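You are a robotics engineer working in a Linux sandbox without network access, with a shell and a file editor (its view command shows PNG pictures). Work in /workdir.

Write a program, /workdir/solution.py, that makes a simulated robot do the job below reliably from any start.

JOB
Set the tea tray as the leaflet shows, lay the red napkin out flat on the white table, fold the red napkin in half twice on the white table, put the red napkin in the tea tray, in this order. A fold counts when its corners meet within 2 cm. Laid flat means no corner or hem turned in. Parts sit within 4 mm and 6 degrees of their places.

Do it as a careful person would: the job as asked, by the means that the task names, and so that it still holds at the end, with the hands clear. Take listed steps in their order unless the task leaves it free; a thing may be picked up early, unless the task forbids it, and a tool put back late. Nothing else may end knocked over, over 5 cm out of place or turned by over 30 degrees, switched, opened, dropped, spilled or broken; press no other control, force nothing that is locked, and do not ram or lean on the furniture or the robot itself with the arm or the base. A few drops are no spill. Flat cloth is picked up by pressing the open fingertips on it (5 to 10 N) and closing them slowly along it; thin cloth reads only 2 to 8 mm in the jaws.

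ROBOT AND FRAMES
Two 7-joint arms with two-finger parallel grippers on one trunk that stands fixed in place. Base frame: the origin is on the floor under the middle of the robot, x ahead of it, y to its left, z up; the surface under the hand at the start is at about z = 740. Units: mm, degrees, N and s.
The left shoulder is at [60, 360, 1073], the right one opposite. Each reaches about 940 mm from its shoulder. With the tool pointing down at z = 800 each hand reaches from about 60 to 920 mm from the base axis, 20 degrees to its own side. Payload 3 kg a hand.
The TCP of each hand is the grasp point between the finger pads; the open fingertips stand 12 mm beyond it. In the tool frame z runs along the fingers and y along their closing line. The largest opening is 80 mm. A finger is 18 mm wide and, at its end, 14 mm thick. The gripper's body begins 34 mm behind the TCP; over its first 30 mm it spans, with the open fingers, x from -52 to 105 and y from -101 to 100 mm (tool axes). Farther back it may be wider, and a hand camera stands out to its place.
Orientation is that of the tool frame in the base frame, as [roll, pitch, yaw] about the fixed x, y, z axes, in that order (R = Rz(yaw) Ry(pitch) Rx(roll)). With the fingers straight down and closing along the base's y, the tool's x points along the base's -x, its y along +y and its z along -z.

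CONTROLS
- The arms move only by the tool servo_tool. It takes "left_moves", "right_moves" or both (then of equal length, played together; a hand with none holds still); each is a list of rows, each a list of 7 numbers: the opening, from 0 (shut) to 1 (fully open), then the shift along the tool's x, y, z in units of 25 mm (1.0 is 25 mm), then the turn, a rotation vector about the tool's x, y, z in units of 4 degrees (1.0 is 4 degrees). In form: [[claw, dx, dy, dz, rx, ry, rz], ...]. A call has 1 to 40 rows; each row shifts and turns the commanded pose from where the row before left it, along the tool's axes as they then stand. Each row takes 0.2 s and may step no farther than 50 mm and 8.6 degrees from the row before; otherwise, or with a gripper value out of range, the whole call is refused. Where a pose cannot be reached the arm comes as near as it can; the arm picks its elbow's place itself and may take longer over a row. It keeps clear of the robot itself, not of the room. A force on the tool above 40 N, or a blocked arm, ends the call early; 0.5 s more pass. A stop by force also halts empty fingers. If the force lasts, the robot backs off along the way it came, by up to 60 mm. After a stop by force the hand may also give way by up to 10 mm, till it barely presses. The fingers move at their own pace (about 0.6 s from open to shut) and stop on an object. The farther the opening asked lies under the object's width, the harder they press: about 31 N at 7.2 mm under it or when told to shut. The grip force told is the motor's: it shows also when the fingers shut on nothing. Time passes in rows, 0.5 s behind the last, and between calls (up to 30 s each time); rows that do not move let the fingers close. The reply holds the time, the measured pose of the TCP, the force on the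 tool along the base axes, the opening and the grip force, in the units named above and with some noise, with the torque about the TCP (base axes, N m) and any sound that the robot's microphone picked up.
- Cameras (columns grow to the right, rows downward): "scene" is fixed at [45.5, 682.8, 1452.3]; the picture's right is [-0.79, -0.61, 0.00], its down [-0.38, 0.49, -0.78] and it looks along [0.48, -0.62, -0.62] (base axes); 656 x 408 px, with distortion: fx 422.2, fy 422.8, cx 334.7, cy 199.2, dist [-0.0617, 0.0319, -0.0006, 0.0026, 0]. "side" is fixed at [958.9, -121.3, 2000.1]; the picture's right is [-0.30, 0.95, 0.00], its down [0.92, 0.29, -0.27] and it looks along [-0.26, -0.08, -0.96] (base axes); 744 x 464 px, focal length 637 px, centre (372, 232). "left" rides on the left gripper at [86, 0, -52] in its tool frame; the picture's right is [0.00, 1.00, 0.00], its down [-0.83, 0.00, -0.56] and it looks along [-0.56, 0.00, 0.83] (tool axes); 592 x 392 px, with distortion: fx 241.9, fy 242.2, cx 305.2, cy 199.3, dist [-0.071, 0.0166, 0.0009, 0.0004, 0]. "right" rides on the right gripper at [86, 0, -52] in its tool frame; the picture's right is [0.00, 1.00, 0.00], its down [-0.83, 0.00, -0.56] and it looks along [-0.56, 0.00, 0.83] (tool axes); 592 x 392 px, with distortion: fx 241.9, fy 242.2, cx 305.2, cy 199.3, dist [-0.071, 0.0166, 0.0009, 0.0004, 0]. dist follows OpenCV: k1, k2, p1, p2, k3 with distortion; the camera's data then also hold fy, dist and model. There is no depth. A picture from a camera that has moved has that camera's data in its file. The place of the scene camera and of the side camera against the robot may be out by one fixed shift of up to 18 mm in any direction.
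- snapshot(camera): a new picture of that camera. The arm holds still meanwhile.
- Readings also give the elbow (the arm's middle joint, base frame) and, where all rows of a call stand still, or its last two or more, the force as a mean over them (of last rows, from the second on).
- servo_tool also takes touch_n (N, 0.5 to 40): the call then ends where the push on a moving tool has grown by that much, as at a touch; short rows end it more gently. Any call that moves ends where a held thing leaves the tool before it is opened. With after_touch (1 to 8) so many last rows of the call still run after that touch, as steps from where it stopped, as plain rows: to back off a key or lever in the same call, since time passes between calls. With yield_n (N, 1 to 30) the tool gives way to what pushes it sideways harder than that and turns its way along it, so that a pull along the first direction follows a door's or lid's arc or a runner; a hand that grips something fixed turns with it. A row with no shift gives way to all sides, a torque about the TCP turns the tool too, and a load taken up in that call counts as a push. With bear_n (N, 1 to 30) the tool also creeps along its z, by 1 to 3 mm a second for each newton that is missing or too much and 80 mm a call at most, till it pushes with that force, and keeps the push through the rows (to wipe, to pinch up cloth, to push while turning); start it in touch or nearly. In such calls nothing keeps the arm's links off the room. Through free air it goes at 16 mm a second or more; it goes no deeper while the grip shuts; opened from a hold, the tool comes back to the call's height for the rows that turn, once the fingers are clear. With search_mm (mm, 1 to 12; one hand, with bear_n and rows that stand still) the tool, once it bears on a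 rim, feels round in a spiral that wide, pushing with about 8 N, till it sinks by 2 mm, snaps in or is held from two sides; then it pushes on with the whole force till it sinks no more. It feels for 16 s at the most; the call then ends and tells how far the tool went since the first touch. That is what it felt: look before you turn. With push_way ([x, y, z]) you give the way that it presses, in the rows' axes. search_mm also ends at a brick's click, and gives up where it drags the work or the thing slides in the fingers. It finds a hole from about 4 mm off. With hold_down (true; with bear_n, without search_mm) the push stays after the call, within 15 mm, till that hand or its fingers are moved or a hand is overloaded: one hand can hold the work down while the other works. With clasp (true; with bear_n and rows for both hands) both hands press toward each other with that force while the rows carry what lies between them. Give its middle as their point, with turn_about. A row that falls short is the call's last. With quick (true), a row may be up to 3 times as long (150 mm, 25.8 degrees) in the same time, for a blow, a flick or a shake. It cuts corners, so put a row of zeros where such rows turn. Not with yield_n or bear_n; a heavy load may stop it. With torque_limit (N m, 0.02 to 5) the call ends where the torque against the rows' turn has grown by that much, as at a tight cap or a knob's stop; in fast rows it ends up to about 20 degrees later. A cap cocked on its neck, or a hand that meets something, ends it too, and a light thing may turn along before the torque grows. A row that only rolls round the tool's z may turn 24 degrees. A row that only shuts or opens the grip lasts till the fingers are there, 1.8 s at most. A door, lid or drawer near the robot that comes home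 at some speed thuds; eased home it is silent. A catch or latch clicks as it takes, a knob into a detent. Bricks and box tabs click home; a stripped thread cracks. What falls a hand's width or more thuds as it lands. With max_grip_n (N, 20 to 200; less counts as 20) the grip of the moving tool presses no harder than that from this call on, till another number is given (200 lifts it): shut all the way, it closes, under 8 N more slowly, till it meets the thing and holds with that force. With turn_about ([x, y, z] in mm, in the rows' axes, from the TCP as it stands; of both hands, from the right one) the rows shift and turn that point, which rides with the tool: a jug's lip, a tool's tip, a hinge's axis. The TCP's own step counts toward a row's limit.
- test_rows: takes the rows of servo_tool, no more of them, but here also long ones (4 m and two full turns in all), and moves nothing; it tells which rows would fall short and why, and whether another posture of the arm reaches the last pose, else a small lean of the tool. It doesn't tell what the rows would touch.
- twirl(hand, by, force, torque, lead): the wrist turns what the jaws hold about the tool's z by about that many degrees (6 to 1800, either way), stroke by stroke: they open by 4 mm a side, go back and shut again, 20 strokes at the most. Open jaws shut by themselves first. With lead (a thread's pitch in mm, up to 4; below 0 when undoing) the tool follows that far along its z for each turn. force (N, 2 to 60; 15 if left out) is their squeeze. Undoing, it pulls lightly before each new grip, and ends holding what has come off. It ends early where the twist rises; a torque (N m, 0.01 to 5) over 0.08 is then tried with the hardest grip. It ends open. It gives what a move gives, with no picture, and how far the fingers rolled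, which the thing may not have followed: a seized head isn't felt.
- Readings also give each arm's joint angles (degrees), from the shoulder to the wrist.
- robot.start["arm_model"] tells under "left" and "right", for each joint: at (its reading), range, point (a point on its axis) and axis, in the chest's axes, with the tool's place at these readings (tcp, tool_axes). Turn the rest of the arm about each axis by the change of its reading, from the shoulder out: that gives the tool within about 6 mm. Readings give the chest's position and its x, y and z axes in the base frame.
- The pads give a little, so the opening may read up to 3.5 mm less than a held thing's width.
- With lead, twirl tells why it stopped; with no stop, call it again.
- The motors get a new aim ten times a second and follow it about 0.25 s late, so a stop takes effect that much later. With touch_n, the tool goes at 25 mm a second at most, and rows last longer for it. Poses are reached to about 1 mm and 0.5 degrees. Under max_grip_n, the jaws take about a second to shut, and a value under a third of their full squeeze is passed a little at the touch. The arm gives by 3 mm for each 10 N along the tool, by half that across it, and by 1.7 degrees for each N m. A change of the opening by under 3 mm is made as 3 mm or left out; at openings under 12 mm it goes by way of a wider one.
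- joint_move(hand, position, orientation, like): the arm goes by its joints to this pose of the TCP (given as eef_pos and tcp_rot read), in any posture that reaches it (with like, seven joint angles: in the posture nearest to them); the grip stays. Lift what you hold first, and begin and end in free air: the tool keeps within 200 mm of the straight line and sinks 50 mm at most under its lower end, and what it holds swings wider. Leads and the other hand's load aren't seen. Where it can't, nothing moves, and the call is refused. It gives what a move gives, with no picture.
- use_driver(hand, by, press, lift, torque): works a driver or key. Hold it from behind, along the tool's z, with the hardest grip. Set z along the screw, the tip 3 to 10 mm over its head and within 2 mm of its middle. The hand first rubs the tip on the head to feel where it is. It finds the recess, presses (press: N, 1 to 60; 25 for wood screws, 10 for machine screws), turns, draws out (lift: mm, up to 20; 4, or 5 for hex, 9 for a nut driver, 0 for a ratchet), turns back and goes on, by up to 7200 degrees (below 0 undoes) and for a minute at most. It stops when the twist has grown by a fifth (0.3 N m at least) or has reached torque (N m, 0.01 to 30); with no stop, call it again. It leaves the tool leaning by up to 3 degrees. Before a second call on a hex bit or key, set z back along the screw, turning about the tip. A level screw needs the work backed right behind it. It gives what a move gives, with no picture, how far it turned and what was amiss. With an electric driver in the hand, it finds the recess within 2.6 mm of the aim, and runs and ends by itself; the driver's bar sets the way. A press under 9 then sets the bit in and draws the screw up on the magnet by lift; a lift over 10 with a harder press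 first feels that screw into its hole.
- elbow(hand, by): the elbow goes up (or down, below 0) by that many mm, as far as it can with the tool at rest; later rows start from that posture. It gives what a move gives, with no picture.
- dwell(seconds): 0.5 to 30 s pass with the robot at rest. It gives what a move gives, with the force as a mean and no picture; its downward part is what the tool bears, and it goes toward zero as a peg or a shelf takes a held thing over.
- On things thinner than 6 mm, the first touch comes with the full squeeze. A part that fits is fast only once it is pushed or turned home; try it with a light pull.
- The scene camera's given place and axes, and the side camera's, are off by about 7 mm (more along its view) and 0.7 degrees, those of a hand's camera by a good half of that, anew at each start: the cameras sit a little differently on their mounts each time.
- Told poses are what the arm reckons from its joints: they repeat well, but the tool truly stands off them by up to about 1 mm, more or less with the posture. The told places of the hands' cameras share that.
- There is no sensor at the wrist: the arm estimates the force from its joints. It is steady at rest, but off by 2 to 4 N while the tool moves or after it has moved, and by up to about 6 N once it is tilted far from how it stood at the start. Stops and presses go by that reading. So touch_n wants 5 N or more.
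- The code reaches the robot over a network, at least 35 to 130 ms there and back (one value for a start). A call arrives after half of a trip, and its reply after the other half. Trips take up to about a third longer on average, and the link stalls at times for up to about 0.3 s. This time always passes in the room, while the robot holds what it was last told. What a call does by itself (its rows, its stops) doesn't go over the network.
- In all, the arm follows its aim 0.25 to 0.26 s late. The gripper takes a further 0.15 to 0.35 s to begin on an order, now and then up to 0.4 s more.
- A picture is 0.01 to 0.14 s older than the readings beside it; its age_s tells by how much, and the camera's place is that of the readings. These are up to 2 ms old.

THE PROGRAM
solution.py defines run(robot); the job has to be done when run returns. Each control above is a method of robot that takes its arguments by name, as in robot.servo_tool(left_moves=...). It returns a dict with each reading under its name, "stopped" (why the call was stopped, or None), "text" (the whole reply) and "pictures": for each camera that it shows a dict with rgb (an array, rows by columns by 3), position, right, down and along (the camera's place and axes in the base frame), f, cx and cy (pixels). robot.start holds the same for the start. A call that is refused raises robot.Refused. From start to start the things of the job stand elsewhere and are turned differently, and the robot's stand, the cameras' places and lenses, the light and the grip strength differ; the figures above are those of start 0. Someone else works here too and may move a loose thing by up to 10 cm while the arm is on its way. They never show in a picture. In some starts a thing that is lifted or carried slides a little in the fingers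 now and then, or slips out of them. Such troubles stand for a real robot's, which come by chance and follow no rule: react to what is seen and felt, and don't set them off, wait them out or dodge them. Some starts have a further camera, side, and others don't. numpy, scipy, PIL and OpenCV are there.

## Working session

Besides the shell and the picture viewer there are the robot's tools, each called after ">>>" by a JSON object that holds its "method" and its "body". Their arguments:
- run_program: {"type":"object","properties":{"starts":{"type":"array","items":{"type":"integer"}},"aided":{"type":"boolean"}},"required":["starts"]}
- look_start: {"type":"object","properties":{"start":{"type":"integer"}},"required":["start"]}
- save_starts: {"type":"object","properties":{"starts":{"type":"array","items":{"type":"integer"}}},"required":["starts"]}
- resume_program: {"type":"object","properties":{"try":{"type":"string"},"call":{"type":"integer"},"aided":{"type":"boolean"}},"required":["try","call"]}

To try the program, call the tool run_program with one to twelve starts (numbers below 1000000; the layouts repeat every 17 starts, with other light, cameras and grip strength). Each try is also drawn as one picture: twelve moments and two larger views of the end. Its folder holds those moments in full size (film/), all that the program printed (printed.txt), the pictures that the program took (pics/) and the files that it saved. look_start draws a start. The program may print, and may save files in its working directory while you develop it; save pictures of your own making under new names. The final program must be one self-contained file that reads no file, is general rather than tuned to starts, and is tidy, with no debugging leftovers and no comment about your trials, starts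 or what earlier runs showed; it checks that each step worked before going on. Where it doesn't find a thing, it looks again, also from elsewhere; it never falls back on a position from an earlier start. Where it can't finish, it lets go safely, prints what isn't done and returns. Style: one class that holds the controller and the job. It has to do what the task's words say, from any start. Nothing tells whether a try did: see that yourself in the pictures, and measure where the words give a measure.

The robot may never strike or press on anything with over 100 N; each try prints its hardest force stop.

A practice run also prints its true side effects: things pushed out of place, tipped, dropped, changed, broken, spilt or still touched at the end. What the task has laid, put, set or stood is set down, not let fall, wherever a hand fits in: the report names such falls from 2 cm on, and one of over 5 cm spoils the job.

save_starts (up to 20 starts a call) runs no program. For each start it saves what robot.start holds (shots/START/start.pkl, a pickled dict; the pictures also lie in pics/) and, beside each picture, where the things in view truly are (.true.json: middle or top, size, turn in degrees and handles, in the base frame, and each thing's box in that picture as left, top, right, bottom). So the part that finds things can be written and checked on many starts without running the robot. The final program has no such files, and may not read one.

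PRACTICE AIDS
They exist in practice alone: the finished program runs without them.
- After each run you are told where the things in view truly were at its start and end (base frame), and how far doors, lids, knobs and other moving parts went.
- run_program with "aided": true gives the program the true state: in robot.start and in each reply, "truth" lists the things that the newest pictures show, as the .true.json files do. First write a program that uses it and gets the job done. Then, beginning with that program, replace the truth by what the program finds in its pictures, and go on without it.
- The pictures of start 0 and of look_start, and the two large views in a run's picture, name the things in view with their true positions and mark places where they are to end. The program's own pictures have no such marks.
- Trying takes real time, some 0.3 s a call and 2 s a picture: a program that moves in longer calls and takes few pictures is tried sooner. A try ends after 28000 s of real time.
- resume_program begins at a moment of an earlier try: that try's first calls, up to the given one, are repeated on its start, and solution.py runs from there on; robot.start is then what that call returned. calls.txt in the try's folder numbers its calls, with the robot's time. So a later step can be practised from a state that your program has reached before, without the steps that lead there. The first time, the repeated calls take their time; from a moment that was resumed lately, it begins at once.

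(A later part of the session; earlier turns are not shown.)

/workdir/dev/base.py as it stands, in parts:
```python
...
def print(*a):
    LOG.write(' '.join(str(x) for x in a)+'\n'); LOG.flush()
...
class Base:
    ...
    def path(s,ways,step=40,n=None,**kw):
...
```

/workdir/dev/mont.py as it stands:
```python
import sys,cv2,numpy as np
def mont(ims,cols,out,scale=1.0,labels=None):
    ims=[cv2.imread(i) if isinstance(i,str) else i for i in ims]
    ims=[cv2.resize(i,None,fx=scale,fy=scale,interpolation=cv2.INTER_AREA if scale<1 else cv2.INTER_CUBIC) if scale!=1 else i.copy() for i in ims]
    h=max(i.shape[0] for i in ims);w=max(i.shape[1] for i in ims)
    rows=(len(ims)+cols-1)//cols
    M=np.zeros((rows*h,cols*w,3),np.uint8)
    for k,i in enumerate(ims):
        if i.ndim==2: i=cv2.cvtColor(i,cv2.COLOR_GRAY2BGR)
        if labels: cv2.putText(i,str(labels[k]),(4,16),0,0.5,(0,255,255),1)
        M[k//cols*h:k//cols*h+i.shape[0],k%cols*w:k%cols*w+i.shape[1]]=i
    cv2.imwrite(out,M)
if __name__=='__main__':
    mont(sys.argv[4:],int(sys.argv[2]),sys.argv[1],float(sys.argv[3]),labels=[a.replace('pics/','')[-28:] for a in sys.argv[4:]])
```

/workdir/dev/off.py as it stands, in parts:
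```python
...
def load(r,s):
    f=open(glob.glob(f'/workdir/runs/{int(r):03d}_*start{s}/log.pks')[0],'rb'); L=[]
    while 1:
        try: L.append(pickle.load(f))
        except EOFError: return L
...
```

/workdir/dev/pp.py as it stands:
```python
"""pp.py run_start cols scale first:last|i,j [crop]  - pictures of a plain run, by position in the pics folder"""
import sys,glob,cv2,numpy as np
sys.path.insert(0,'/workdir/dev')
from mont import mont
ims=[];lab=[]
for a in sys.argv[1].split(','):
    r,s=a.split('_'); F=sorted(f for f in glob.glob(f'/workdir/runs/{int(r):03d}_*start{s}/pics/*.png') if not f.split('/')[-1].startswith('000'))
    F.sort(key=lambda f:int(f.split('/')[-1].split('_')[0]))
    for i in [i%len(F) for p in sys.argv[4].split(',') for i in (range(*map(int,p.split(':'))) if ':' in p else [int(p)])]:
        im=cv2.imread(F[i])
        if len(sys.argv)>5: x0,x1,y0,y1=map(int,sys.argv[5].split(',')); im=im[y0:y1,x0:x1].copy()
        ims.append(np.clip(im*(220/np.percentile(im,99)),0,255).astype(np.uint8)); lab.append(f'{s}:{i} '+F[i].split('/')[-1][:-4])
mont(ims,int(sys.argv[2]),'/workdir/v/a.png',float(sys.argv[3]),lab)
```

>>> {"method": "run_program", "body": {"starts": [534,535,536,537,538,539,540,541,542,543,544,545]}}

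```text
start 534: the program ran to its end; ended at 515 s after 257 calls; force stops 0; side effects: none; picture: runs/131_start534/film.png
truly, at the start (base frame, mm): tea glass middle [322.0, 116.0, 784.0], turned -125.0 degrees; tea infuser middle [422.0, -413.0, 776.0], turned 170.0 degrees; sugar pot middle [342.0, -216.0, 768.0], turned 89.0 degrees; sugar pot lid middle [290.0, 19.0, 756.0], turned -133.0 degrees; milk jug middle [325.0, -80.0, 774.0], turned 97.0 degrees; red napkin middle [442.0, 328.0, 744.0], its own corners [[479.0, 292.0, 741.0], [579.0, 487.0, 741.0], [405.0, 302.0, 741.0], [301.0, 179.0, 741.0]], 70% lying open; white table top [575.0, -17.0, 740.0], turned 90.0 degrees; tea tray top [525.0, -62.0, 747.0], turned -90.0 degrees; tea tray middle [525.0, -110.0, 750.0], turned -90.0 degrees; leaflet middle [782.0, -232.0, 873.0], turned -88.0 degrees
truly, at the end (base frame, mm): tea glass middle [611.0, -238.0, 791.0], turned -126.0 degrees; tea infuser middle [611.0, -238.0, 811.0], turned 170.0 degrees; sugar pot middle [524.0, -239.0, 775.0], turned -1.0 degrees; sugar pot lid middle [523.0, -239.0, 811.0], turned -88.0 degrees; milk jug middle [437.0, -239.0, 781.0], turned 97.0 degrees; red napkin middle [510.0, -45.0, 749.0], its own corners [[445.0, 38.0, 749.0], [443.0, 37.0, 749.0], [445.0, 31.0, 757.0], [448.0, 35.0, 748.0]], 27% lying open; white table top [575.0, -17.0, 740.0], turned 90.0 degrees; tea tray top [525.0, -62.0, 747.0], turned -90.0 degrees; pizza box lid flap middle [458.0, 640.0, 741.0], turned to 0.0 degrees (shut 90.0, open 0.0); pizza box right lid wing middle [340.0, 759.0, 741.0], turned to 0.0 degrees (shut 90.0, open 0.0); pizza box lid middle [458.0, 763.0, 741.0], turned to 0.0 degrees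 (shut 90.0, open 0.0); pizza box left lid wing middle [575.0, 759.0, 741.0], turned to 0.0 degrees (shut 90.0, open 0.0); pizza box back wall middle [458.0, 890.0, 741.0], turned to -0.0 degrees (shut 90.0, open 0.0); pizza box right back ear middle [331.0, 890.0, 741.0], turned to 0.0 degrees (shut 90.0, open 0.0); pizza box left back ear middle [585.0, 890.0, 741.0], turned to 0.0 degrees (shut 90.0, open 0.0)
truly, parts that move: pizza box lid flap turns from 90 (shut) to 0 (open) degrees: 0 at the start, 0 to 0 on the way, 0 at the end; pizza box right lid wing turns from 90 (shut) to 0 (open) degrees: 0 at the start, 0 to 0 on the way, 0 at the end; pizza box lid turns from 90 (shut) to 0 (open) degrees: 0 at the start, 0 to 0 on the way, 0 at the end; pizza box left lid wing turns from 90 (shut) to 0 (open) degrees: 0 at the start, 0 to 0 on the way, 0 at the end; pizza box back wall turns from 90 (shut) to 0 (open) degrees: -0 at the start, -0 to -0 on the way, -0 at the end; pizza box left back ear turns from 90 (shut) to 0 (open) degrees: 0 at the start, 0 to 0 on the way, 0 at the end; pizza box right back ear turns from 90 (shut) to 0 (open) degrees: 0 at the start, 0 to 0 on the way, 0 at the end
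The tray is set, and the napkin lies folded in it.

start 535: the program ran to its end; ended at 641 s after 319 calls; force stops 0; side effects: none; picture: runs/131_start535/film.png
truly, at the start (base frame, mm): tea glass middle [434.0, -35.0, 784.0], turned 114.0 degrees; tea infuser middle [467.0, -451.0, 776.0], turned 146.0 degrees; sugar pot middle [435.0, -319.0, 768.0], turned 94.0 degrees; sugar pot lid middle [401.0, -123.0, 756.0], turned 77.0 degrees; milk jug middle [443.0, -208.0, 774.0], turned -90.0 degrees; red napkin middle [637.0, 171.0, 744.0], its own corners [[671.0, 133.0, 741.0], [777.0, 326.0, 741.0], [600.0, 146.0, 741.0], [492.0, 25.0, 741.0]], 70% lying open; white table top [675.0, -117.0, 740.0], turned 90.0 degrees; tea tray top [625.0, -162.0, 747.0], turned -90.0 degrees; tea tray middle [625.0, -210.0, 750.0], turned -90.0 degrees; leaflet middle [892.0, -188.0, 873.0], turned -89.0 degrees; pizza box lid flap middle [558.0, 540.0, 741.0], turned to 0.0 degrees (shut 90.0, open 0.0)
truly, at the end (base frame, mm): tea glass middle [712.0, -338.0, 791.0], turned 140.0 degrees; tea infuser middle [712.0, -338.0, 811.0], turned 146.0 degrees; sugar pot middle [624.0, -339.0, 775.0], turned 65.0 degrees; sugar pot lid middle [623.0, -339.0, 811.0], turned 123.0 degrees; milk jug middle [539.0, -340.0, 781.0], turned -90.0 degrees; red napkin middle [610.0, -143.0, 749.0], its own corners [[540.0, -62.0, 749.0], [541.0, -62.0, 750.0], [542.0, -72.0, 755.0], [543.0, -67.0, 748.0]], 26% lying open; white table top [675.0, -117.0, 740.0], turned 90.0 degrees; tea tray top [625.0, -162.0, 747.0], turned -90.0 degrees; pizza box right lid wing middle [441.0, 659.0, 741.0], turned to 0.0 degrees (shut 90.0, open 0.0); pizza box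 lid middle [558.0, 662.0, 741.0], turned to 0.0 degrees (shut 90.0, open 0.0); pizza box lid flap middle [558.0, 540.0, 741.0], turned to 0.0 degrees (shut 90.0, open 0.0); pizza box back wall middle [558.0, 789.0, 741.0], turned to -0.0 degrees (shut 90.0, open 0.0); pizza box left lid wing middle [675.0, 659.0, 741.0], turned to 0.0 degrees (shut 90.0, open 0.0)
truly, parts that move: pizza box lid flap turns from 90 (shut) to 0 (open) degrees: 0 at the start, 0 to 0 on the way, 0 at the end; pizza box right lid wing turns from 90 (shut) to 0 (open) degrees: 0 at the start, 0 to 0 on the way, 0 at the end; pizza box lid turns from 90 (shut) to 0 (open) degrees: 0 at the start, 0 to 0 on the way, 0 at the end; pizza box left lid wing turns from 90 (shut) to 0 (open) degrees: 0 at the start, 0 to 0 on the way, 0 at the end; pizza box back wall turns from 90 (shut) to 0 (open) degrees: -0 at the start, -0 to -0 on the way, -0 at the end
The tray is set, and the napkin lies folded in it.

start 536: the program ran to its end; ended at 510 s after 250 calls; force stops 0; side effects: none; picture: runs/131_start536/film.png
truly, at the start (base frame, mm): tea glass middle [511.0, -114.0, 784.0], turned -93.0 degrees; tea infuser middle [504.0, -400.0, 776.0], turned 177.0 degrees; sugar pot middle [654.0, -578.0, 768.0], turned -51.0 degrees; sugar pot lid middle [539.0, -194.0, 756.0], turned 80.0 degrees; milk jug middle [540.0, -300.0, 774.0], turned 167.0 degrees; red napkin middle [666.0, 147.0, 744.0], its own corners [[705.0, 116.0, 741.0], [780.0, 322.0, 741.0], [633.0, 117.0, 741.0], [545.0, -21.0, 741.0]], 70% lying open; white table top [775.0, -217.0, 740.0], turned 90.0 degrees; tea tray top [725.0, -262.0, 747.0], turned -90.0 degrees; tea tray middle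 [725.0, -310.0, 750.0], turned -90.0 degrees
truly, at the end (base frame, mm): tea glass middle [811.0, -439.0, 791.0], turned -93.0 degrees; tea infuser middle [810.0, -438.0, 811.0], turned 177.0 degrees; sugar pot middle [725.0, -438.0, 775.0], turned -51.0 degrees; sugar pot lid middle [725.0, -437.0, 811.0], turned 141.0 degrees; milk jug middle [639.0, -439.0, 781.0], turned 167.0 degrees; red napkin middle [708.0, -241.0, 750.0], its own corners [[637.0, -163.0, 749.0], [636.0, -162.0, 750.0], [638.0, -170.0, 756.0], [643.0, -170.0, 748.0]], 26% lying open; white table top [775.0, -217.0, 740.0], turned 90.0 degrees; tea tray top [725.0, -262.0, 747.0], turned -90.0 degrees; pizza box right lid wing middle [540.0, 559.0, 741.0], turned to 0.0 degrees (shut 90.0, open 0.0); pizza box back wall middle [658.0, 690.0, 741.0], turned to -0.0 degrees (shut 90.0, open 0.0); pizza box lid middle [658.0, 563.0, 741.0], turned to 0.0 degrees (shut 90.0, open 0.0)
truly, parts that move: pizza box right lid wing turns from 90 (shut) to 0 (open) degrees: 0 at the start, 0 to 0 on the way, 0 at the end; pizza box back wall turns from 90 (shut) to 0 (open) degrees: -0 at the start, -0 to -0 on the way, -0 at the end; pizza box lid turns from 90 (shut) to 0 (open) degrees: 0 at the start, 0 to 0 on the way, 0 at the end; pizza box lid flap turns from 90 (shut) to 0 (open) degrees: 0 at the start, 0 to 0 on the way, 0 at the end; pizza box left lid wing turns from 90 (shut) to 0 (open) degrees: 0 at the start, 0 to 0 on the way, 0 at the end; pizza box right back ear turns from 90 (shut) to 0 (open) degrees: 0 at the start, 0 to 0 on the way, 0 at the end
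The tray is set, and the napkin lies folded in it.

start 537: the program ran to its end; ended at 537 s after 258 calls; force stops 0; side effects: none; picture: runs/131_start537/film.png
truly, at the start (base frame, mm): tea glass middle [419.0, 82.0, 784.0], turned -104.0 degrees; tea infuser middle [539.0, -453.0, 776.0], turned 56.0 degrees; sugar pot middle [481.0, -341.0, 768.0], turned 2.0 degrees; sugar pot lid middle [477.0, -37.0, 756.0], turned 53.0 degrees; milk jug middle [488.0, -256.0, 774.0], turned -174.0 degrees; red napkin middle [611.0, 226.0, 744.0], its own corners [[643.0, 189.0, 741.0], [757.0, 375.0, 741.0], [572.0, 202.0, 741.0], [460.0, 85.0, 741.0]], 72% lying open; white table top [725.0, -117.0, 740.0], turned 90.0 degrees; tea tray top [675.0, -162.0, 747.0], turned -90.0 degrees; tea tray middle [675.0, -210.0, 750.0], turned -90.0 degrees
truly, at the end (base frame, mm): tea glass middle [762.0, -339.0, 791.0], turned -104.0 degrees; tea infuser middle [762.0, -338.0, 811.0], turned 57.0 degrees; sugar pot middle [675.0, -339.0, 775.0], turned -43.0 degrees; sugar pot lid middle [675.0, -338.0, 811.0], turned 53.0 degrees; milk jug middle [590.0, -339.0, 781.0], turned -175.0 degrees; red napkin middle [657.0, -147.0, 750.0], its own corners [[595.0, -60.0, 748.0], [593.0, -60.0, 749.0], [594.0, -69.0, 751.0], [600.0, -67.0, 748.0]], 27% lying open; white table top [725.0, -117.0, 740.0], turned 90.0 degrees; tea tray top [675.0, -162.0, 747.0], turned -90.0 degrees; pizza box right lid wing middle [490.0, 659.0, 741.0], turned to 0.0 degrees (shut 90.0, open 0.0); pizza box lid middle [608.0, 663.0, 741.0], turned to 0.0 degrees (shut 90.0, open 0.0); pizza box lid flap middle [608.0, 540.0, 741.0], turned to 0.0 degrees (shut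 90.0, open 0.0); pizza box back wall middle [608.0, 790.0, 741.0], turned to -0.0 degrees (shut 90.0, open 0.0)
truly, parts that move: pizza box right lid wing turns from 90 (shut) to 0 (open) degrees: 0 at the start, 0 to 0 on the way, 0 at the end; pizza box lid turns from 90 (shut) to 0 (open) degrees: 0 at the start, 0 to 0 on the way, 0 at the end; pizza box lid flap turns from 90 (shut) to 0 (open) degrees: 0 at the start, 0 to 0 on the way, 0 at the end; pizza box back wall turns from 90 (shut) to 0 (open) degrees: -0 at the start, -0 to -0 on the way, -0 at the end; pizza box right back ear turns from 90 (shut) to 0 (open) degrees: 0 at the start, 0 to 0 on the way, 0 at the end; pizza box right side turns from 90 (shut) to 0 (open) degrees: 0 at the start, 0 to 0 on the way, 0 at the end; pizza box left lid wing turns from 90 (shut) to 0 (open) degrees: 0 at the start, 0 to 0 on the way, 0 at the end
The tray is set, and the napkin lies folded in it.

start 538: the program ran to its end; ended at 547 s after 273 calls; force stops 0; side effects: none; picture: runs/131_start538/film.png
truly, at the start (base frame, mm): tea glass middle [480.0, 73.0, 784.0], turned 149.0 degrees; tea infuser middle [482.0, -365.0, 776.0], turned 76.0 degrees; sugar pot middle [462.0, -239.0, 768.0], turned 86.0 degrees; sugar pot lid middle [483.0, -22.0, 756.0], turned 60.0 degrees; milk jug middle [468.0, -133.0, 774.0], turned -178.0 degrees; red napkin middle [622.0, 289.0, 744.0], its own corners [[662.0, 258.0, 741.0], [736.0, 464.0, 741.0], [589.0, 257.0, 741.0], [503.0, 120.0, 741.0]], 71% lying open; white table top [725.0, -67.0, 740.0], turned 90.0 degrees; tea tray top [675.0, -112.0, 747.0], turned -90.0 degrees; tea tray middle [675.0, -160.0, 750.0], turned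 -90.0 degrees
truly, at the end (base frame, mm): tea glass middle [761.0, -289.0, 791.0], turned 149.0 degrees; tea infuser middle [761.0, -289.0, 811.0], turned 76.0 degrees; sugar pot middle [674.0, -290.0, 775.0], turned 54.0 degrees; sugar pot lid middle [674.0, -289.0, 811.0], turned 123.0 degrees; milk jug middle [588.0, -289.0, 781.0], turned -178.0 degrees; red napkin middle [657.0, -94.0, 749.0], its own corners [[593.0, -7.0, 748.0], [593.0, -8.0, 749.0], [594.0, -18.0, 752.0], [597.0, -18.0, 748.0]], 27% lying open; white table top [725.0, -67.0, 740.0], turned 90.0 degrees; tea tray top [675.0, -112.0, 747.0], turned -90.0 degrees; pizza box right lid wing middle [490.0, 709.0, 741.0], turned to 0.0 degrees (shut 90.0, open 0.0); pizza box lid flap middle [608.0, 590.0, 741.0], turned to 0.0 degrees (shut 90.0, open 0.0); pizza box lid middle [608.0, 713.0, 741.0], turned to 0.0 degrees (shut 90.0, open 0.0)
truly, parts that move: pizza box right lid wing turns from 90 (shut) to 0 (open) degrees: 0 at the start, 0 to 0 on the way, 0 at the end; pizza box lid flap turns from 90 (shut) to 0 (open) degrees: 0 at the start, 0 to 0 on the way, 0 at the end; pizza box lid turns from 90 (shut) to 0 (open) degrees: 0 at the start, 0 to 0 on the way, 0 at the end; pizza box back wall turns from 90 (shut) to 0 (open) degrees: -0 at the start, -0 to -0 on the way, -0 at the end; pizza box left lid wing turns from 90 (shut) to 0 (open) degrees: 0 at the start, 0 to 0 on the way, 0 at the end
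The tray is set, and the napkin lies folded in it.

start 539: the program ran to its end; ended at 516 s after 250 calls; force stops 0; side effects: none; picture: runs/131_start539/film.png
truly, at the start (base frame, mm): tea glass middle [501.0, -24.0, 784.0], turned 87.0 degrees; tea infuser middle [470.0, -502.0, 776.0], turned -30.0 degrees; sugar pot middle [419.0, -335.0, 768.0], turned 45.0 degrees; sugar pot lid middle [414.0, -101.0, 756.0], turned 109.0 degrees; milk jug middle [423.0, -228.0, 774.0], turned 96.0 degrees; red napkin middle [651.0, 157.0, 744.0], its own corners [[678.0, 114.0, 741.0], [816.0, 285.0, 741.0], [609.0, 138.0, 741.0], [481.0, 39.0, 741.0]], 70% lying open; white table top [675.0, -167.0, 740.0], turned 90.0 degrees; tea tray top [625.0, -212.0, 747.0], turned -90.0 degrees; tea tray middle [625.0, -260.0, 750.0], turned -90.0 degrees
truly, at the end (base frame, mm): tea glass middle [711.0, -389.0, 791.0], turned 87.0 degrees; tea infuser middle [710.0, -389.0, 811.0], turned -31.0 degrees; sugar pot middle [626.0, -389.0, 775.0], turned 14.0 degrees; sugar pot lid middle [625.0, -389.0, 811.0], turned 154.0 degrees; milk jug middle [538.0, -389.0, 781.0], turned 96.0 degrees; red napkin middle [611.0, -193.0, 750.0], its own corners [[535.0, -120.0, 749.0], [537.0, -117.0, 749.0], [538.0, -124.0, 752.0], [538.0, -124.0, 748.0]], 26% lying open; white table top [675.0, -167.0, 740.0], turned 90.0 degrees; tea tray top [625.0, -212.0, 747.0], turned -90.0 degrees; pizza box right lid wing middle [441.0, 609.0, 741.0], turned to 0.0 degrees (shut 90.0, open 0.0); pizza box lid middle [558.0, 612.0, 741.0], turned to 0.0 degrees (shut 90.0, open 0.0); pizza box back wall middle [558.0, 739.0, 741.0], turned to -0.0 degrees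 (shut 90.0, open 0.0); pizza box lid flap middle [558.0, 490.0, 741.0], turned to 0.0 degrees (shut 90.0, open 0.0); pizza box middle [558.0, 872.0, 741.0], turned 180.0 degrees; pizza box left lid wing middle [675.0, 609.0, 741.0], turned to 0.0 degrees (shut 90.0, open 0.0); tea tray middle [625.0, -260.0, 750.0], turned -90.0 degrees; pizza box left back ear middle [685.0, 740.0, 741.0], turned to 0.0 degrees (shut 90.0, open 0.0)
truly, parts that move: pizza box lid turns from 90 (shut) to 0 (open) degrees: 0 at the start, 0 to 0 on the way, 0 at the end; pizza box lid flap turns from 90 (shut) to 0 (open) degrees: 0 at the start, 0 to 0 on the way, 0 at the end; pizza box left lid wing turns from 90 (shut) to 0 (open) degrees: 0 at the start, 0 to 0 on the way, 0 at the end; pizza box left back ear turns from 90 (shut) to 0 (open) degrees: 0 at the start, 0 to 0 on the way, 0 at the end; pizza box back wall turns from 90 (shut) to 0 (open) degrees: -0 at the start, -0 to -0 on the way, -0 at the end; pizza box right lid wing turns from 90 (shut) to 0 (open) degrees: 0 at the start, 0 to 0 on the way, 0 at the end
The tray is set, and the napkin lies folded in it.

start 540: the program ran to its end; ended at 561 s after 274 calls; force stops 0; side effects: none; picture: runs/131_start540/film.png
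truly, at the start (base frame, mm): tea glass middle [483.0, 23.0, 784.0], turned 166.0 degrees; tea infuser middle [520.0, -437.0, 776.0], turned -164.0 degrees; sugar pot middle [536.0, -322.0, 768.0], turned 90.0 degrees; sugar pot lid middle [519.0, -148.0, 756.0], turned 93.0 degrees; milk jug middle [498.0, -230.0, 774.0], turned 91.0 degrees; red napkin middle [716.0, 169.0, 744.0], its own corners [[741.0, 126.0, 741.0], [888.0, 288.0, 741.0], [674.0, 153.0, 741.0], [541.0, 59.0, 741.0]], 71% lying open; white table top [775.0, -167.0, 740.0], turned 90.0 degrees; tea tray top [725.0, -212.0, 747.0], turned -90.0 degrees; tea tray middle [725.0, -260.0, 750.0], turned -90.0 degrees
truly, at the end (base frame, mm): tea glass middle [811.0, -388.0, 791.0], turned 166.0 degrees; tea infuser middle [812.0, -388.0, 811.0], turned -164.0 degrees; sugar pot middle [724.0, -388.0, 775.0], turned 29.0 degrees; sugar pot lid middle [723.0, -388.0, 811.0], turned 49.0 degrees; milk jug middle [640.0, -389.0, 781.0], turned 91.0 degrees; red napkin middle [710.0, -194.0, 749.0], its own corners [[642.0, -111.0, 749.0], [640.0, -113.0, 749.0], [640.0, -119.0, 751.0], [645.0, -118.0, 748.0]], 26% lying open; white table top [775.0, -167.0, 740.0], turned 90.0 degrees; tea tray top [725.0, -212.0, 747.0], turned -90.0 degrees; pizza box right lid wing middle [540.0, 609.0, 741.0], turned to 0.0 degrees (shut 90.0, open 0.0); pizza box right back ear middle [531.0, 740.0, 741.0], turned to 0.0 degrees (shut 90.0, open 0.0); pizza box right side middle [530.0, 872.0, 741.0], turned to 0.0 degrees (shut 90.0, open 0.0); pizza box lid middle [658.0, 613.0, 741.0], turned to 0.0 degrees (shut 90.0, open 0.0); pizza box back wall middle [658.0, 740.0, 741.0], turned to -0.0 degrees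 (shut 90.0, open 0.0); pizza box lid flap middle [658.0, 490.0, 741.0], turned to 0.0 degrees (shut 90.0, open 0.0)
truly, parts that move: pizza box right lid wing turns from 90 (shut) to 0 (open) degrees: 0 at the start, 0 to 0 on the way, 0 at the end; pizza box right back ear turns from 90 (shut) to 0 (open) degrees: 0 at the start, 0 to 0 on the way, 0 at the end; pizza box right side turns from 90 (shut) to 0 (open) degrees: 0 at the start, 0 to 0 on the way, 0 at the end; pizza box lid turns from 90 (shut) to 0 (open) degrees: 0 at the start, 0 to 0 on the way, 0 at the end; pizza box back wall turns from 90 (shut) to 0 (open) degrees: -0 at the start, -0 to -0 on the way, -0 at the end; pizza box lid flap turns from 90 (shut) to 0 (open) degrees: 0 at the start, 0 to 0 on the way, 0 at the end; pizza box left lid wing turns from 90 (shut) to 0 (open) degrees: 0 at the start, 0 to 0 on the way, 0 at the end
The tray is set, and the napkin lies folded in it.

start 541: the program ran to its end; ended at 624 s after 316 calls; force stops 0; side effects: none; picture: runs/131_start541/film.png
truly, at the start (base frame, mm): tea glass middle [481.0, 67.0, 784.0], turned -71.0 degrees; tea infuser middle [461.0, -375.0, 776.0], turned 50.0 degrees; sugar pot middle [489.0, -244.0, 768.0], turned -4.0 degrees; sugar pot lid middle [465.0, -39.0, 756.0], turned 179.0 degrees; milk jug middle [492.0, -153.0, 774.0], turned -2.0 degrees; red napkin middle [674.0, 262.0, 744.0], its own corners [[701.0, 220.0, 741.0], [841.0, 389.0, 741.0], [633.0, 244.0, 741.0], [504.0, 146.0, 741.0]], 70% lying open; white table top [725.0, -67.0, 740.0], turned 90.0 degrees; tea tray top [675.0, -112.0, 747.0], turned -90.0 degrees; tea tray middle [675.0, -160.0, 750.0],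 turned -90.0 degrees; leaflet middle [935.0, -184.0, 873.0], turned -92.0 degrees
truly, at the end (base frame, mm): tea glass middle [763.0, -287.0, 791.0], turned -127.0 degrees; tea infuser middle [762.0, -287.0, 811.0], turned 50.0 degrees; sugar pot middle [675.0, -288.0, 775.0], turned -49.0 degrees; sugar pot lid middle [674.0, -288.0, 811.0], turned -136.0 degrees; milk jug middle [589.0, -290.0, 781.0], turned 0.0 degrees; red napkin middle [656.0, -97.0, 750.0], its own corners [[593.0, -6.0, 748.0], [594.0, -14.0, 750.0], [594.0, -22.0, 753.0], [598.0, -16.0, 748.0]], 27% lying open; white table top [725.0, -67.0, 740.0], turned 90.0 degrees; tea tray top [675.0, -112.0, 747.0], turned -90.0 degrees; pizza box right lid wing middle [490.0, 709.0, 741.0], turned to 0.0 degrees (shut 90.0, open 0.0); pizza box lid flap middle [608.0, 590.0, 741.0], turned to 0.0 degrees (shut 90.0, open 0.0); pizza box lid middle [608.0, 713.0, 741.0], turned to 0.0 degrees (shut 90.0, open 0.0)
truly, parts that move: pizza box right lid wing turns from 90 (shut) to 0 (open) degrees: 0 at the start, 0 to 0 on the way, 0 at the end; pizza box lid flap turns from 90 (shut) to 0 (open) degrees: 0 at the start, 0 to 0 on the way, 0 at the end; pizza box lid turns from 90 (shut) to 0 (open) degrees: 0 at the start, 0 to 0 on the way, 0 at the end; pizza box right back ear turns from 90 (shut) to 0 (open) degrees: 0 at the start, 0 to 0 on the way, 0 at the end; pizza box left lid wing turns from 90 (shut) to 0 (open) degrees: 0 at the start, 0 to 0 on the way, 0 at the end; pizza box back wall turns from 90 (shut) to 0 (open) degrees: -0 at the start, -0 to -0 on the way, -0 at the end
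The tray is set, and the napkin lies folded in it.

start 542: the program ran to its end; ended at 495 s after 249 calls; force stops 0; side effects: none; picture: runs/131_start542/film.png
truly, at the start (base frame, mm): tea glass middle [387.0, 93.0, 784.0], turned 110.0 degrees; tea infuser middle [482.0, -530.0, 776.0], turned -104.0 degrees; sugar pot middle [420.0, -278.0, 768.0], turned 53.0 degrees; sugar pot lid middle [415.0, -66.0, 756.0], turned 69.0 degrees; milk jug middle [424.0, -181.0, 774.0], turned 98.0 degrees; red napkin middle [605.0, 247.0, 744.0], its own corners [[632.0, 204.0, 741.0], [772.0, 373.0, 741.0], [563.0, 229.0, 741.0], [435.0, 131.0, 741.0]], 71% lying open; white table top [675.0, -117.0, 740.0], turned 90.0 degrees; tea tray top [625.0, -162.0, 747.0], turned -90.0 degrees; tea tray middle [625.0, -210.0, 750.0], turned -90.0 degrees; pizza box lid flap middle [558.0, 540.0, 741.0], turned to 0.0 degrees (shut 90.0, open 0.0); leaflet middle [895.0, -180.0, 873.0], turned -88.0 degrees
truly, at the end (base frame, mm): tea glass middle [712.0, -339.0, 791.0], turned 110.0 degrees; tea infuser middle [714.0, -338.0, 811.0], turned -99.0 degrees; sugar pot middle [625.0, -339.0, 775.0], turned 7.0 degrees; sugar pot lid middle [624.0, -339.0, 811.0], turned 128.0 degrees; milk jug middle [538.0, -338.0, 781.0], turned 98.0 degrees; red napkin middle [609.0, -149.0, 750.0], its own corners [[541.0, -65.0, 749.0], [543.0, -64.0, 749.0], [544.0, -71.0, 756.0], [548.0, -72.0, 748.0]], 27% lying open; white table top [675.0, -117.0, 740.0], turned 90.0 degrees; tea tray top [625.0, -162.0, 747.0], turned -90.0 degrees; pizza box right lid wing middle [440.0, 659.0, 741.0], turned to 0.0 degrees (shut 90.0, open 0.0); pizza box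 right back ear middle [431.0, 790.0, 741.0], turned to 0.0 degrees (shut 90.0, open 0.0); pizza box lid middle [558.0, 663.0, 741.0], turned to 0.0 degrees (shut 90.0, open 0.0); pizza box lid flap middle [558.0, 540.0, 741.0], turned to 0.0 degrees (shut 90.0, open 0.0); pizza box back wall middle [558.0, 790.0, 741.0], turned to -0.0 degrees (shut 90.0, open 0.0); pizza box left lid wing middle [675.0, 659.0, 741.0], turned to 0.0 degrees (shut 90.0, open 0.0)
truly, parts that move: pizza box lid flap turns from 90 (shut) to 0 (open) degrees: 0 at the start, 0 to 0 on the way, 0 at the end; pizza box lid turns from 90 (shut) to 0 (open) degrees: 0 at the start, 0 to 0 on the way, 0 at the end; pizza box back wall turns from 90 (shut) to 0 (open) degrees: -0 at the start, -0 to -0 on the way, -0 at the end; pizza box left lid wing turns from 90 (shut) to 0 (open) degrees: 0 at the start, 0 to 0 on the way, 0 at the end; pizza box right lid wing turns from 90 (shut) to 0 (open) degrees: 0 at the start, 0 to 0 on the way, 0 at the end; pizza box right back ear turns from 90 (shut) to 0 (open) degrees: 0 at the start, 0 to 0 on the way, 0 at the end; pizza box right side turns from 90 (shut) to 0 (open) degrees: 0 at the start, 0 to 0 on the way, 0 at the end; pizza box left back ear turns from 90 (shut) to 0 (open) degrees: 0 at the start, 0 to 0 on the way, 0 at the end
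The tray is set, and the napkin lies folded in it.

start 543: the program ran to its end; ended at 541 s after 270 calls; force stops 0; side effects: none; picture: runs/131_start543/film.png
truly, at the start (base frame, mm): tea glass middle [406.0, 2.0, 784.0], turned 94.0 degrees; tea infuser middle [416.0, -468.0, 776.0], turned -29.0 degrees; sugar pot middle [425.0, -294.0, 768.0], turned 115.0 degrees; sugar pot lid middle [407.0, -94.0, 756.0], turned 47.0 degrees; milk jug middle [382.0, -188.0, 774.0], turned -86.0 degrees; red napkin middle [613.0, 210.0, 744.0], its own corners [[648.0, 173.0, 741.0], [750.0, 368.0, 741.0], [577.0, 184.0, 741.0], [471.0, 61.0, 741.0]], 71% lying open; white table top [675.0, -117.0, 740.0], turned 90.0 degrees; tea tray top [625.0, -162.0, 747.0], turned -90.0 degrees; tea tray middle [625.0, -210.0, 750.0], turned -90.0 degrees; leaflet middle [879.0, -206.0, 873.0], turned -92.0 degrees
truly, at the end (base frame, mm): tea glass middle [711.0, -338.0, 791.0], turned 95.0 degrees; tea infuser middle [711.0, -337.0, 811.0], turned -29.0 degrees; sugar pot middle [626.0, -338.0, 775.0], turned 54.0 degrees; sugar pot lid middle [626.0, -337.0, 811.0], turned 141.0 degrees; milk jug middle [539.0, -339.0, 781.0], turned -83.0 degrees; red napkin middle [607.0, -146.0, 750.0], its own corners [[540.0, -62.0, 749.0], [541.0, -60.0, 750.0], [541.0, -70.0, 754.0], [545.0, -69.0, 748.0]], 26% lying open; white table top [675.0, -117.0, 740.0], turned 90.0 degrees; tea tray top [625.0, -162.0, 747.0], turned -90.0 degrees; pizza box right lid wing middle [440.0, 659.0, 741.0], turned to 0.0 degrees (shut 90.0, open 0.0); pizza box lid middle [558.0, 663.0, 741.0], turned to 0.0 degrees (shut 90.0, open 0.0); pizza box lid flap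 middle [558.0, 540.0, 741.0], turned to 0.0 degrees (shut 90.0, open 0.0); pizza box back wall middle [558.0, 790.0, 741.0], turned to -0.0 degrees (shut 90.0, open 0.0); pizza box left lid wing middle [675.0, 659.0, 741.0], turned to 0.0 degrees (shut 90.0, open 0.0)
truly, parts that move: pizza box lid turns from 90 (shut) to 0 (open) degrees: 0 at the start, 0 to 0 on the way, 0 at the end; pizza box lid flap turns from 90 (shut) to 0 (open) degrees: 0 at the start, 0 to 0 on the way, 0 at the end; pizza box back wall turns from 90 (shut) to 0 (open) degrees: -0 at the start, -0 to -0 on the way, -0 at the end; pizza box left lid wing turns from 90 (shut) to 0 (open) degrees: 0 at the start, 0 to 0 on the way, 0 at the end; pizza box right lid wing turns from 90 (shut) to 0 (open) degrees: 0 at the start, 0 to 0 on the way, 0 at the end
The tray is set, and the napkin lies folded in it.

start 544: the program ran to its end; ended at 521 s after 260 calls; force stops 0; side effects: none; picture: runs/131_start544/film.png
truly, at the start (base frame, mm): tea glass middle [531.0, 30.0, 784.0], turned -82.0 degrees; tea infuser middle [610.0, -426.0, 776.0], turned -148.0 degrees; sugar pot middle [525.0, -297.0, 768.0], turned -134.0 degrees; sugar pot lid middle [522.0, -53.0, 756.0], turned 75.0 degrees; milk jug middle [496.0, -150.0, 774.0], turned 91.0 degrees; red napkin middle [694.0, 279.0, 744.0], its own corners [[735.0, 251.0, 741.0], [798.0, 460.0, 741.0], [662.0, 246.0, 741.0], [583.0, 105.0, 741.0]], 70% lying open; white table top [775.0, -67.0, 740.0], turned 90.0 degrees; tea tray top [725.0, -112.0, 747.0], turned -90.0 degrees; tea tray middle [725.0, -160.0, 750.0], turned -90.0 degrees
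truly, at the end (base frame, mm): tea glass middle [811.0, -289.0, 791.0], turned -81.0 degrees; tea infuser middle [811.0, -289.0, 811.0], turned -148.0 degrees; sugar pot middle [725.0, -289.0, 775.0], turned -133.0 degrees; sugar pot lid middle [725.0, -289.0, 811.0], turned 165.0 degrees; milk jug middle [640.0, -289.0, 781.0], turned 92.0 degrees; red napkin middle [707.0, -92.0, 749.0], its own corners [[642.0, -9.0, 749.0], [640.0, -11.0, 749.0], [639.0, -17.0, 751.0], [646.0, -15.0, 748.0]], 27% lying open; white table top [775.0, -67.0, 740.0], turned 90.0 degrees; tea tray top [725.0, -112.0, 747.0], turned -90.0 degrees; pizza box right lid wing middle [540.0, 709.0, 741.0], turned to 0.0 degrees (shut 90.0, open 0.0); pizza box lid flap middle [658.0, 590.0, 741.0], turned to 0.0 degrees (shut 90.0, open 0.0); pizza box lid middle [658.0, 713.0, 741.0], turned to 0.0 degrees (shut 90.0, open 0.0)
truly, parts that move: pizza box right lid wing turns from 90 (shut) to 0 (open) degrees: 0 at the start, 0 to 0 on the way, 0 at the end; pizza box lid flap turns from 90 (shut) to 0 (open) degrees: 0 at the start, 0 to 0 on the way, 0 at the end; pizza box lid turns from 90 (shut) to 0 (open) degrees: 0 at the start, 0 to 0 on the way, 0 at the end; pizza box left lid wing turns from 90 (shut) to 0 (open) degrees: 0 at the start, 0 to 0 on the way, 0 at the end; pizza box left back ear turns from 90 (shut) to 0 (open) degrees: 0 at the start, 0 to 0 on the way, 0 at the end; pizza box back wall turns from 90 (shut) to 0 (open) degrees: -0 at the start, -0 to -0 on the way, -0 at the end
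The tray is set, and the napkin lies folded in it.

start 545: the program ran to its end; ended at 520 s after 259 calls; force stops 0; side effects: none; picture: runs/131_start545/film.png
truly, at the start (base frame, mm): tea glass middle [505.0, -33.0, 784.0], turned 56.0 degrees; tea infuser middle [534.0, -444.0, 776.0], turned 124.0 degrees; sugar pot middle [532.0, -573.0, 768.0], turned -118.0 degrees; sugar pot lid middle [513.0, -275.0, 756.0], turned -137.0 degrees; milk jug middle [499.0, -177.0, 774.0], turned 156.0 degrees; red napkin middle [755.0, 161.0, 744.0], its own corners [[794.0, 128.0, 741.0], [869.0, 336.0, 741.0], [722.0, 130.0, 741.0], [634.0, -7.0, 741.0]], 71% lying open; white table top [775.0, -167.0, 740.0], turned 90.0 degrees; tea tray top [725.0, -212.0, 747.0], turned -90.0 degrees; tea tray middle [725.0, -260.0, 750.0], turned -90.0 degrees
truly, at the end (base frame, mm): tea glass middle [813.0, -389.0, 791.0], turned 56.0 degrees; tea infuser middle [813.0, -389.0, 811.0], turned 119.0 degrees; sugar pot middle [724.0, -389.0, 775.0], turned -118.0 degrees; sugar pot lid middle [723.0, -389.0, 811.0], turned 148.0 degrees; milk jug middle [638.0, -390.0, 781.0], turned 156.0 degrees; red napkin middle [710.0, -192.0, 749.0], its own corners [[638.0, -114.0, 749.0], [635.0, -117.0, 749.0], [637.0, -126.0, 755.0], [641.0, -121.0, 748.0]], 26% lying open; white table top [775.0, -167.0, 740.0], turned 90.0 degrees; tea tray top [725.0, -212.0, 747.0], turned -90.0 degrees; pizza box right lid wing middle [540.0, 609.0, 741.0], turned to 0.0 degrees (shut 90.0, open 0.0); pizza box lid middle [658.0, 613.0, 741.0], turned to 0.0 degrees (shut 90.0, open 0.0); pizza box back wall middle [658.0, 740.0, 741.0], turned to -0.0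 degrees (shut 90.0, open 0.0); pizza box lid flap middle [658.0, 490.0, 741.0], turned to 0.0 degrees (shut 90.0, open 0.0)
truly, parts that move: pizza box right lid wing turns from 90 (shut) to 0 (open) degrees: 0 at the start, 0 to 0 on the way, 0 at the end; pizza box lid turns from 90 (shut) to 0 (open) degrees: 0 at the start, 0 to 0 on the way, 0 at the end; pizza box back wall turns from 90 (shut) to 0 (open) degrees: -0 at the start, -0 to -0 on the way, -0 at the end; pizza box lid flap turns from 90 (shut) to 0 (open) degrees: 0 at the start, 0 to 0 on the way, 0 at the end; pizza box left lid wing turns from 90 (shut) to 0 (open) degrees: 0 at the start, 0 to 0 on the way, 0 at the end
The tray is set, and the napkin lies folded in it.
```

```bash
cd /workdir && python3 - <<'E'
import numpy as np,itertools
D={534:(525,-110,[[611,-238],[611,-238],[524,-239],[523,-239],[437,-239]],[[445,38,749],[443,37,749],[445,31,757],[448,35,748]]),
535:(625,-210,[[712,-338],[712,-338],[624,-339],[623,-339],[539,-340]],[[540,-62,749],[541,-62,750],[542,-72,755],[543,-67,748]]),
536:(725,-310,[[811,-439],[810,-438],[725,-438],[725,-437],[639,-439]],[[637,-163,749],[636,-162,750],[638,-170,756],[643,-170,748]]),
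537:(675,-210,[[762,-339],[762,-338],[675,-339],[675,-338],[590,-339]],[[595,-60,748],[593,-60,749],[594,-69,751],[600,-67,748]]),
538:(675,-160,[[761,-289],[761,-289],[674,-290],[674,-289],[588,-289]],[[593,-7,748],[593,-8,749],[594,-18,752],[597,-18,748]]),
539:(625,-260,[[711,-389],[710,-389],[626,-389],[625,-389],[538,-389]],[[535,-120,749],[537,-117,749],[538,-124,752],[538,-124,748]]),
540:(725,-260,[[811,-388],[812,-388],[724,-388],[723,-388],[640,-389]],[[642,-111,749],[640,-113,749],[640,-119,751],[645,-118,748]]),
541:(675,-160,[[763,-287],[762,-287],[675,-288],[674,-288],[589,-290]],[[593,-6,748],[594,-14,750],[594,-22,753],[598,-16,748]]),
542:(625,-210,[[712,-339],[714,-338],[625,-339],[624,-339],[538,-338]],[[541,-65,749],[543,-64,749],[544,-71,756],[548,-72,748]]),
543:(625,-210,[[711,-338],[711,-337],[626,-338],[626,-337],[539,-339]],[[540,-62,749],[541,-60,750],[541,-70,754],[545,-69,748]]),
544:(725,-160,[[811,-289],[811,-289],[725,-289],[725,-289],[640,-289]],[[642,-9,749],[640,-11,749],[639,-17,751],[646,-15,748]]),
545:(725,-260,[[813,-389],[813,-389],[724,-389],[723,-389],[638,-390]],[[638,-114,749],[635,-117,749],[637,-126,755],[641,-121,748]])}
for s,(x,y,P,c) in D.items():
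    c=np.array(c,float); e=[np.linalg.norm(np.array(q)-[x+d,y-129]) for q,d in zip(P,(86.5,86.5,0,0,-86.5))]
    print(s,'corners',round(max(np.linalg.norm(a-b) for a,b in itertools.combinations(c,2)),1),'parts',round(max(e),1))
E
python3 - <<'E'
import sys,glob,cv2,numpy as np,json
sys.path.insert(0,'/workdir/dev')
from mont import mont
ims=[];lab=[]
for s in range(534,546):
    F=sorted((f for f in glob.glob(f'/workdir/runs/131_start{s}/pics/*.png') if not f.split('/')[-1].startswith('000')),key=lambda f:int(f.split('/')[-1].split('_')[0]))
    first=[i for i,f in enumerate(F) if 'left' in f.split('/')[-1]][0]
    # the two opposite views of the flat napkin
    side=[i for i,f in enumerate(F) if i>first+3 and 'left' in f.split('/')[-1] and abs(json.load(open(f[:-3]+'json'))['right'][0])>0.9 and json.load(open(f[:-3]+'json'))['position'][2]>1100]
    print(s,'pictures for the tray',first,'all',len(F),'flat views',side)
    for i in (side[-2]-1,side[-1]+1,len(F)-4):
        im=cv2.imread(F[i])[10:270,150:460]; ims.append(np.clip(im*(220/np.percentile(im,99)),0,255).astype(np.uint8)); lab.append(f'{s}:{i}')
mont(ims,6,'/workdir/v/a.png',0.72,lab)
E
```

```text
534 corners 10.6 parts 2.0
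535 corners 11.8 parts 2.0
536 corners 10.8 parts 2.0
537 corners 9.9 parts 1.5
538 corners 11.7 parts 1.4
539 corners 7.7 parts 1.5
540 corners 8.5 parts 2.2
541 corners 16.8 parts 2.5
542 corners 9.9 parts 2.7
543 corners 10.8 parts 2.2
544 corners 8.8 parts 1.5
545 corners 13.5 parts 2.0
534 pictures for the tray 26 all 57 flat views [41, 42]
535 pictures for the tray 33 all 70 flat views [50, 51, 54, 55]
536 pictures for the tray 26 all 57 flat views [41, 42]
537 pictures for the tray 26 all 58 flat views [42, 43]
538 pictures for the tray 28 all 59 flat views [43, 44]
539 pictures for the tray 26 all 56 flat views [40, 41]
540 pictures for the tray 28 all 61 flat views [45, 46]
541 pictures for the tray 36 all 70 flat views [54, 55]
542 pictures for the tray 26 all 57 flat views [41, 42]
543 pictures for the tray 28 all 59 flat views [43, 44]
544 pictures for the tray 26 all 58 flat views [42, 43]
545 pictures for the tray 26 all 59 flat views [43, 44]
```

View /workdir/v/a.png

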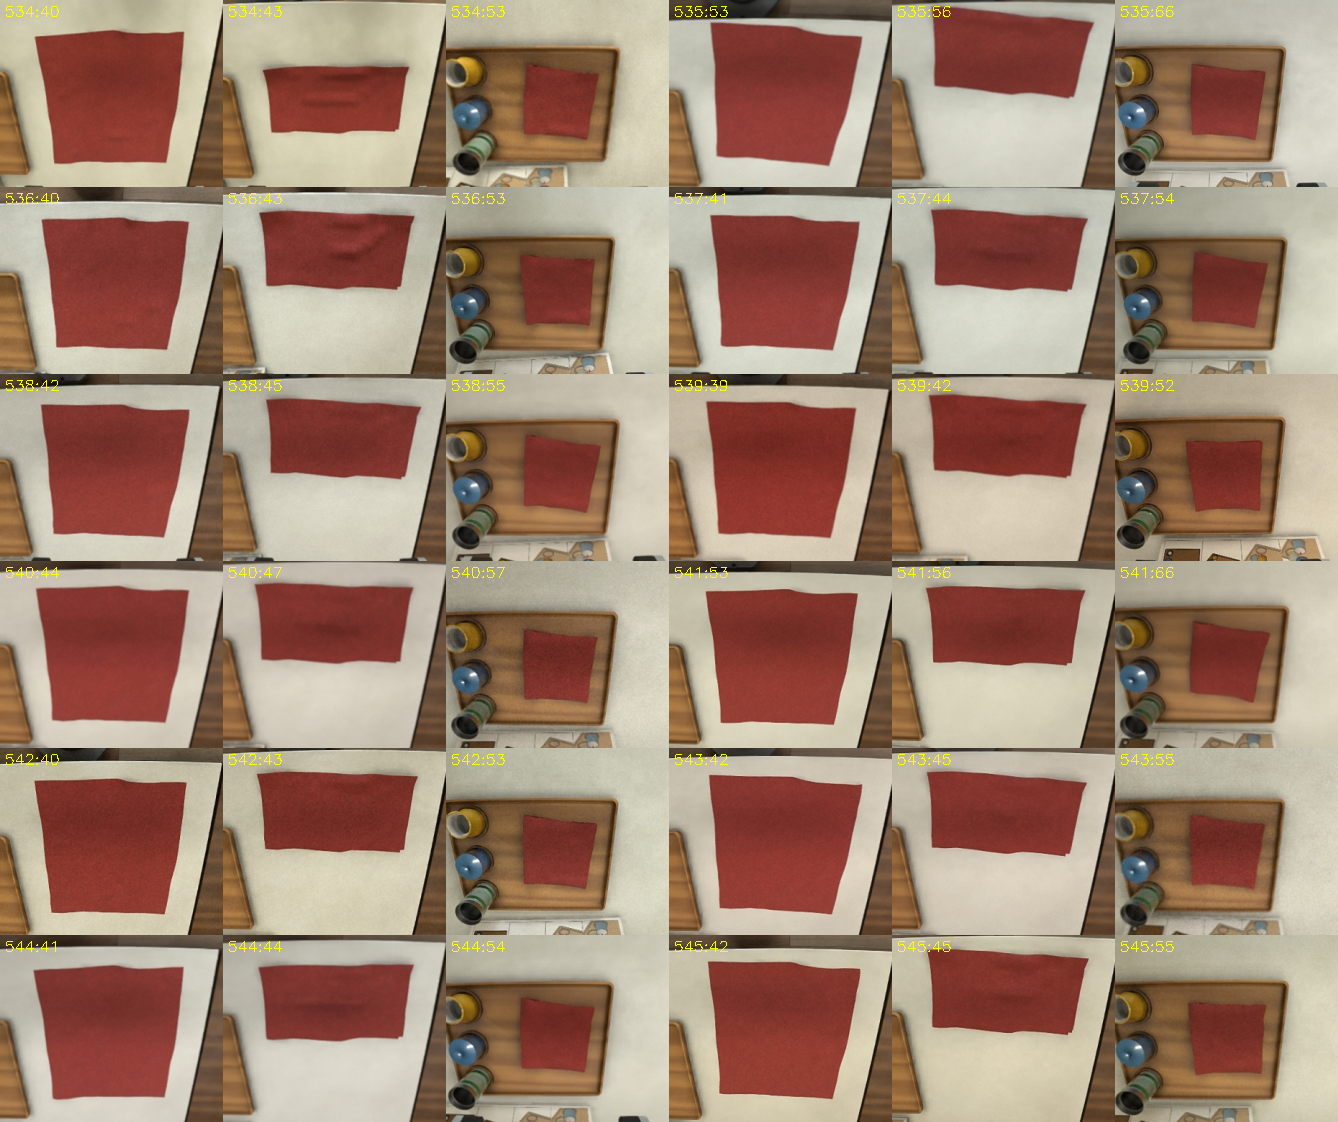

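```bash
cd /workdir && python3 dev/pp.py 131_535,131_541 5 0.45 6:21
```

```text
(no output)
```

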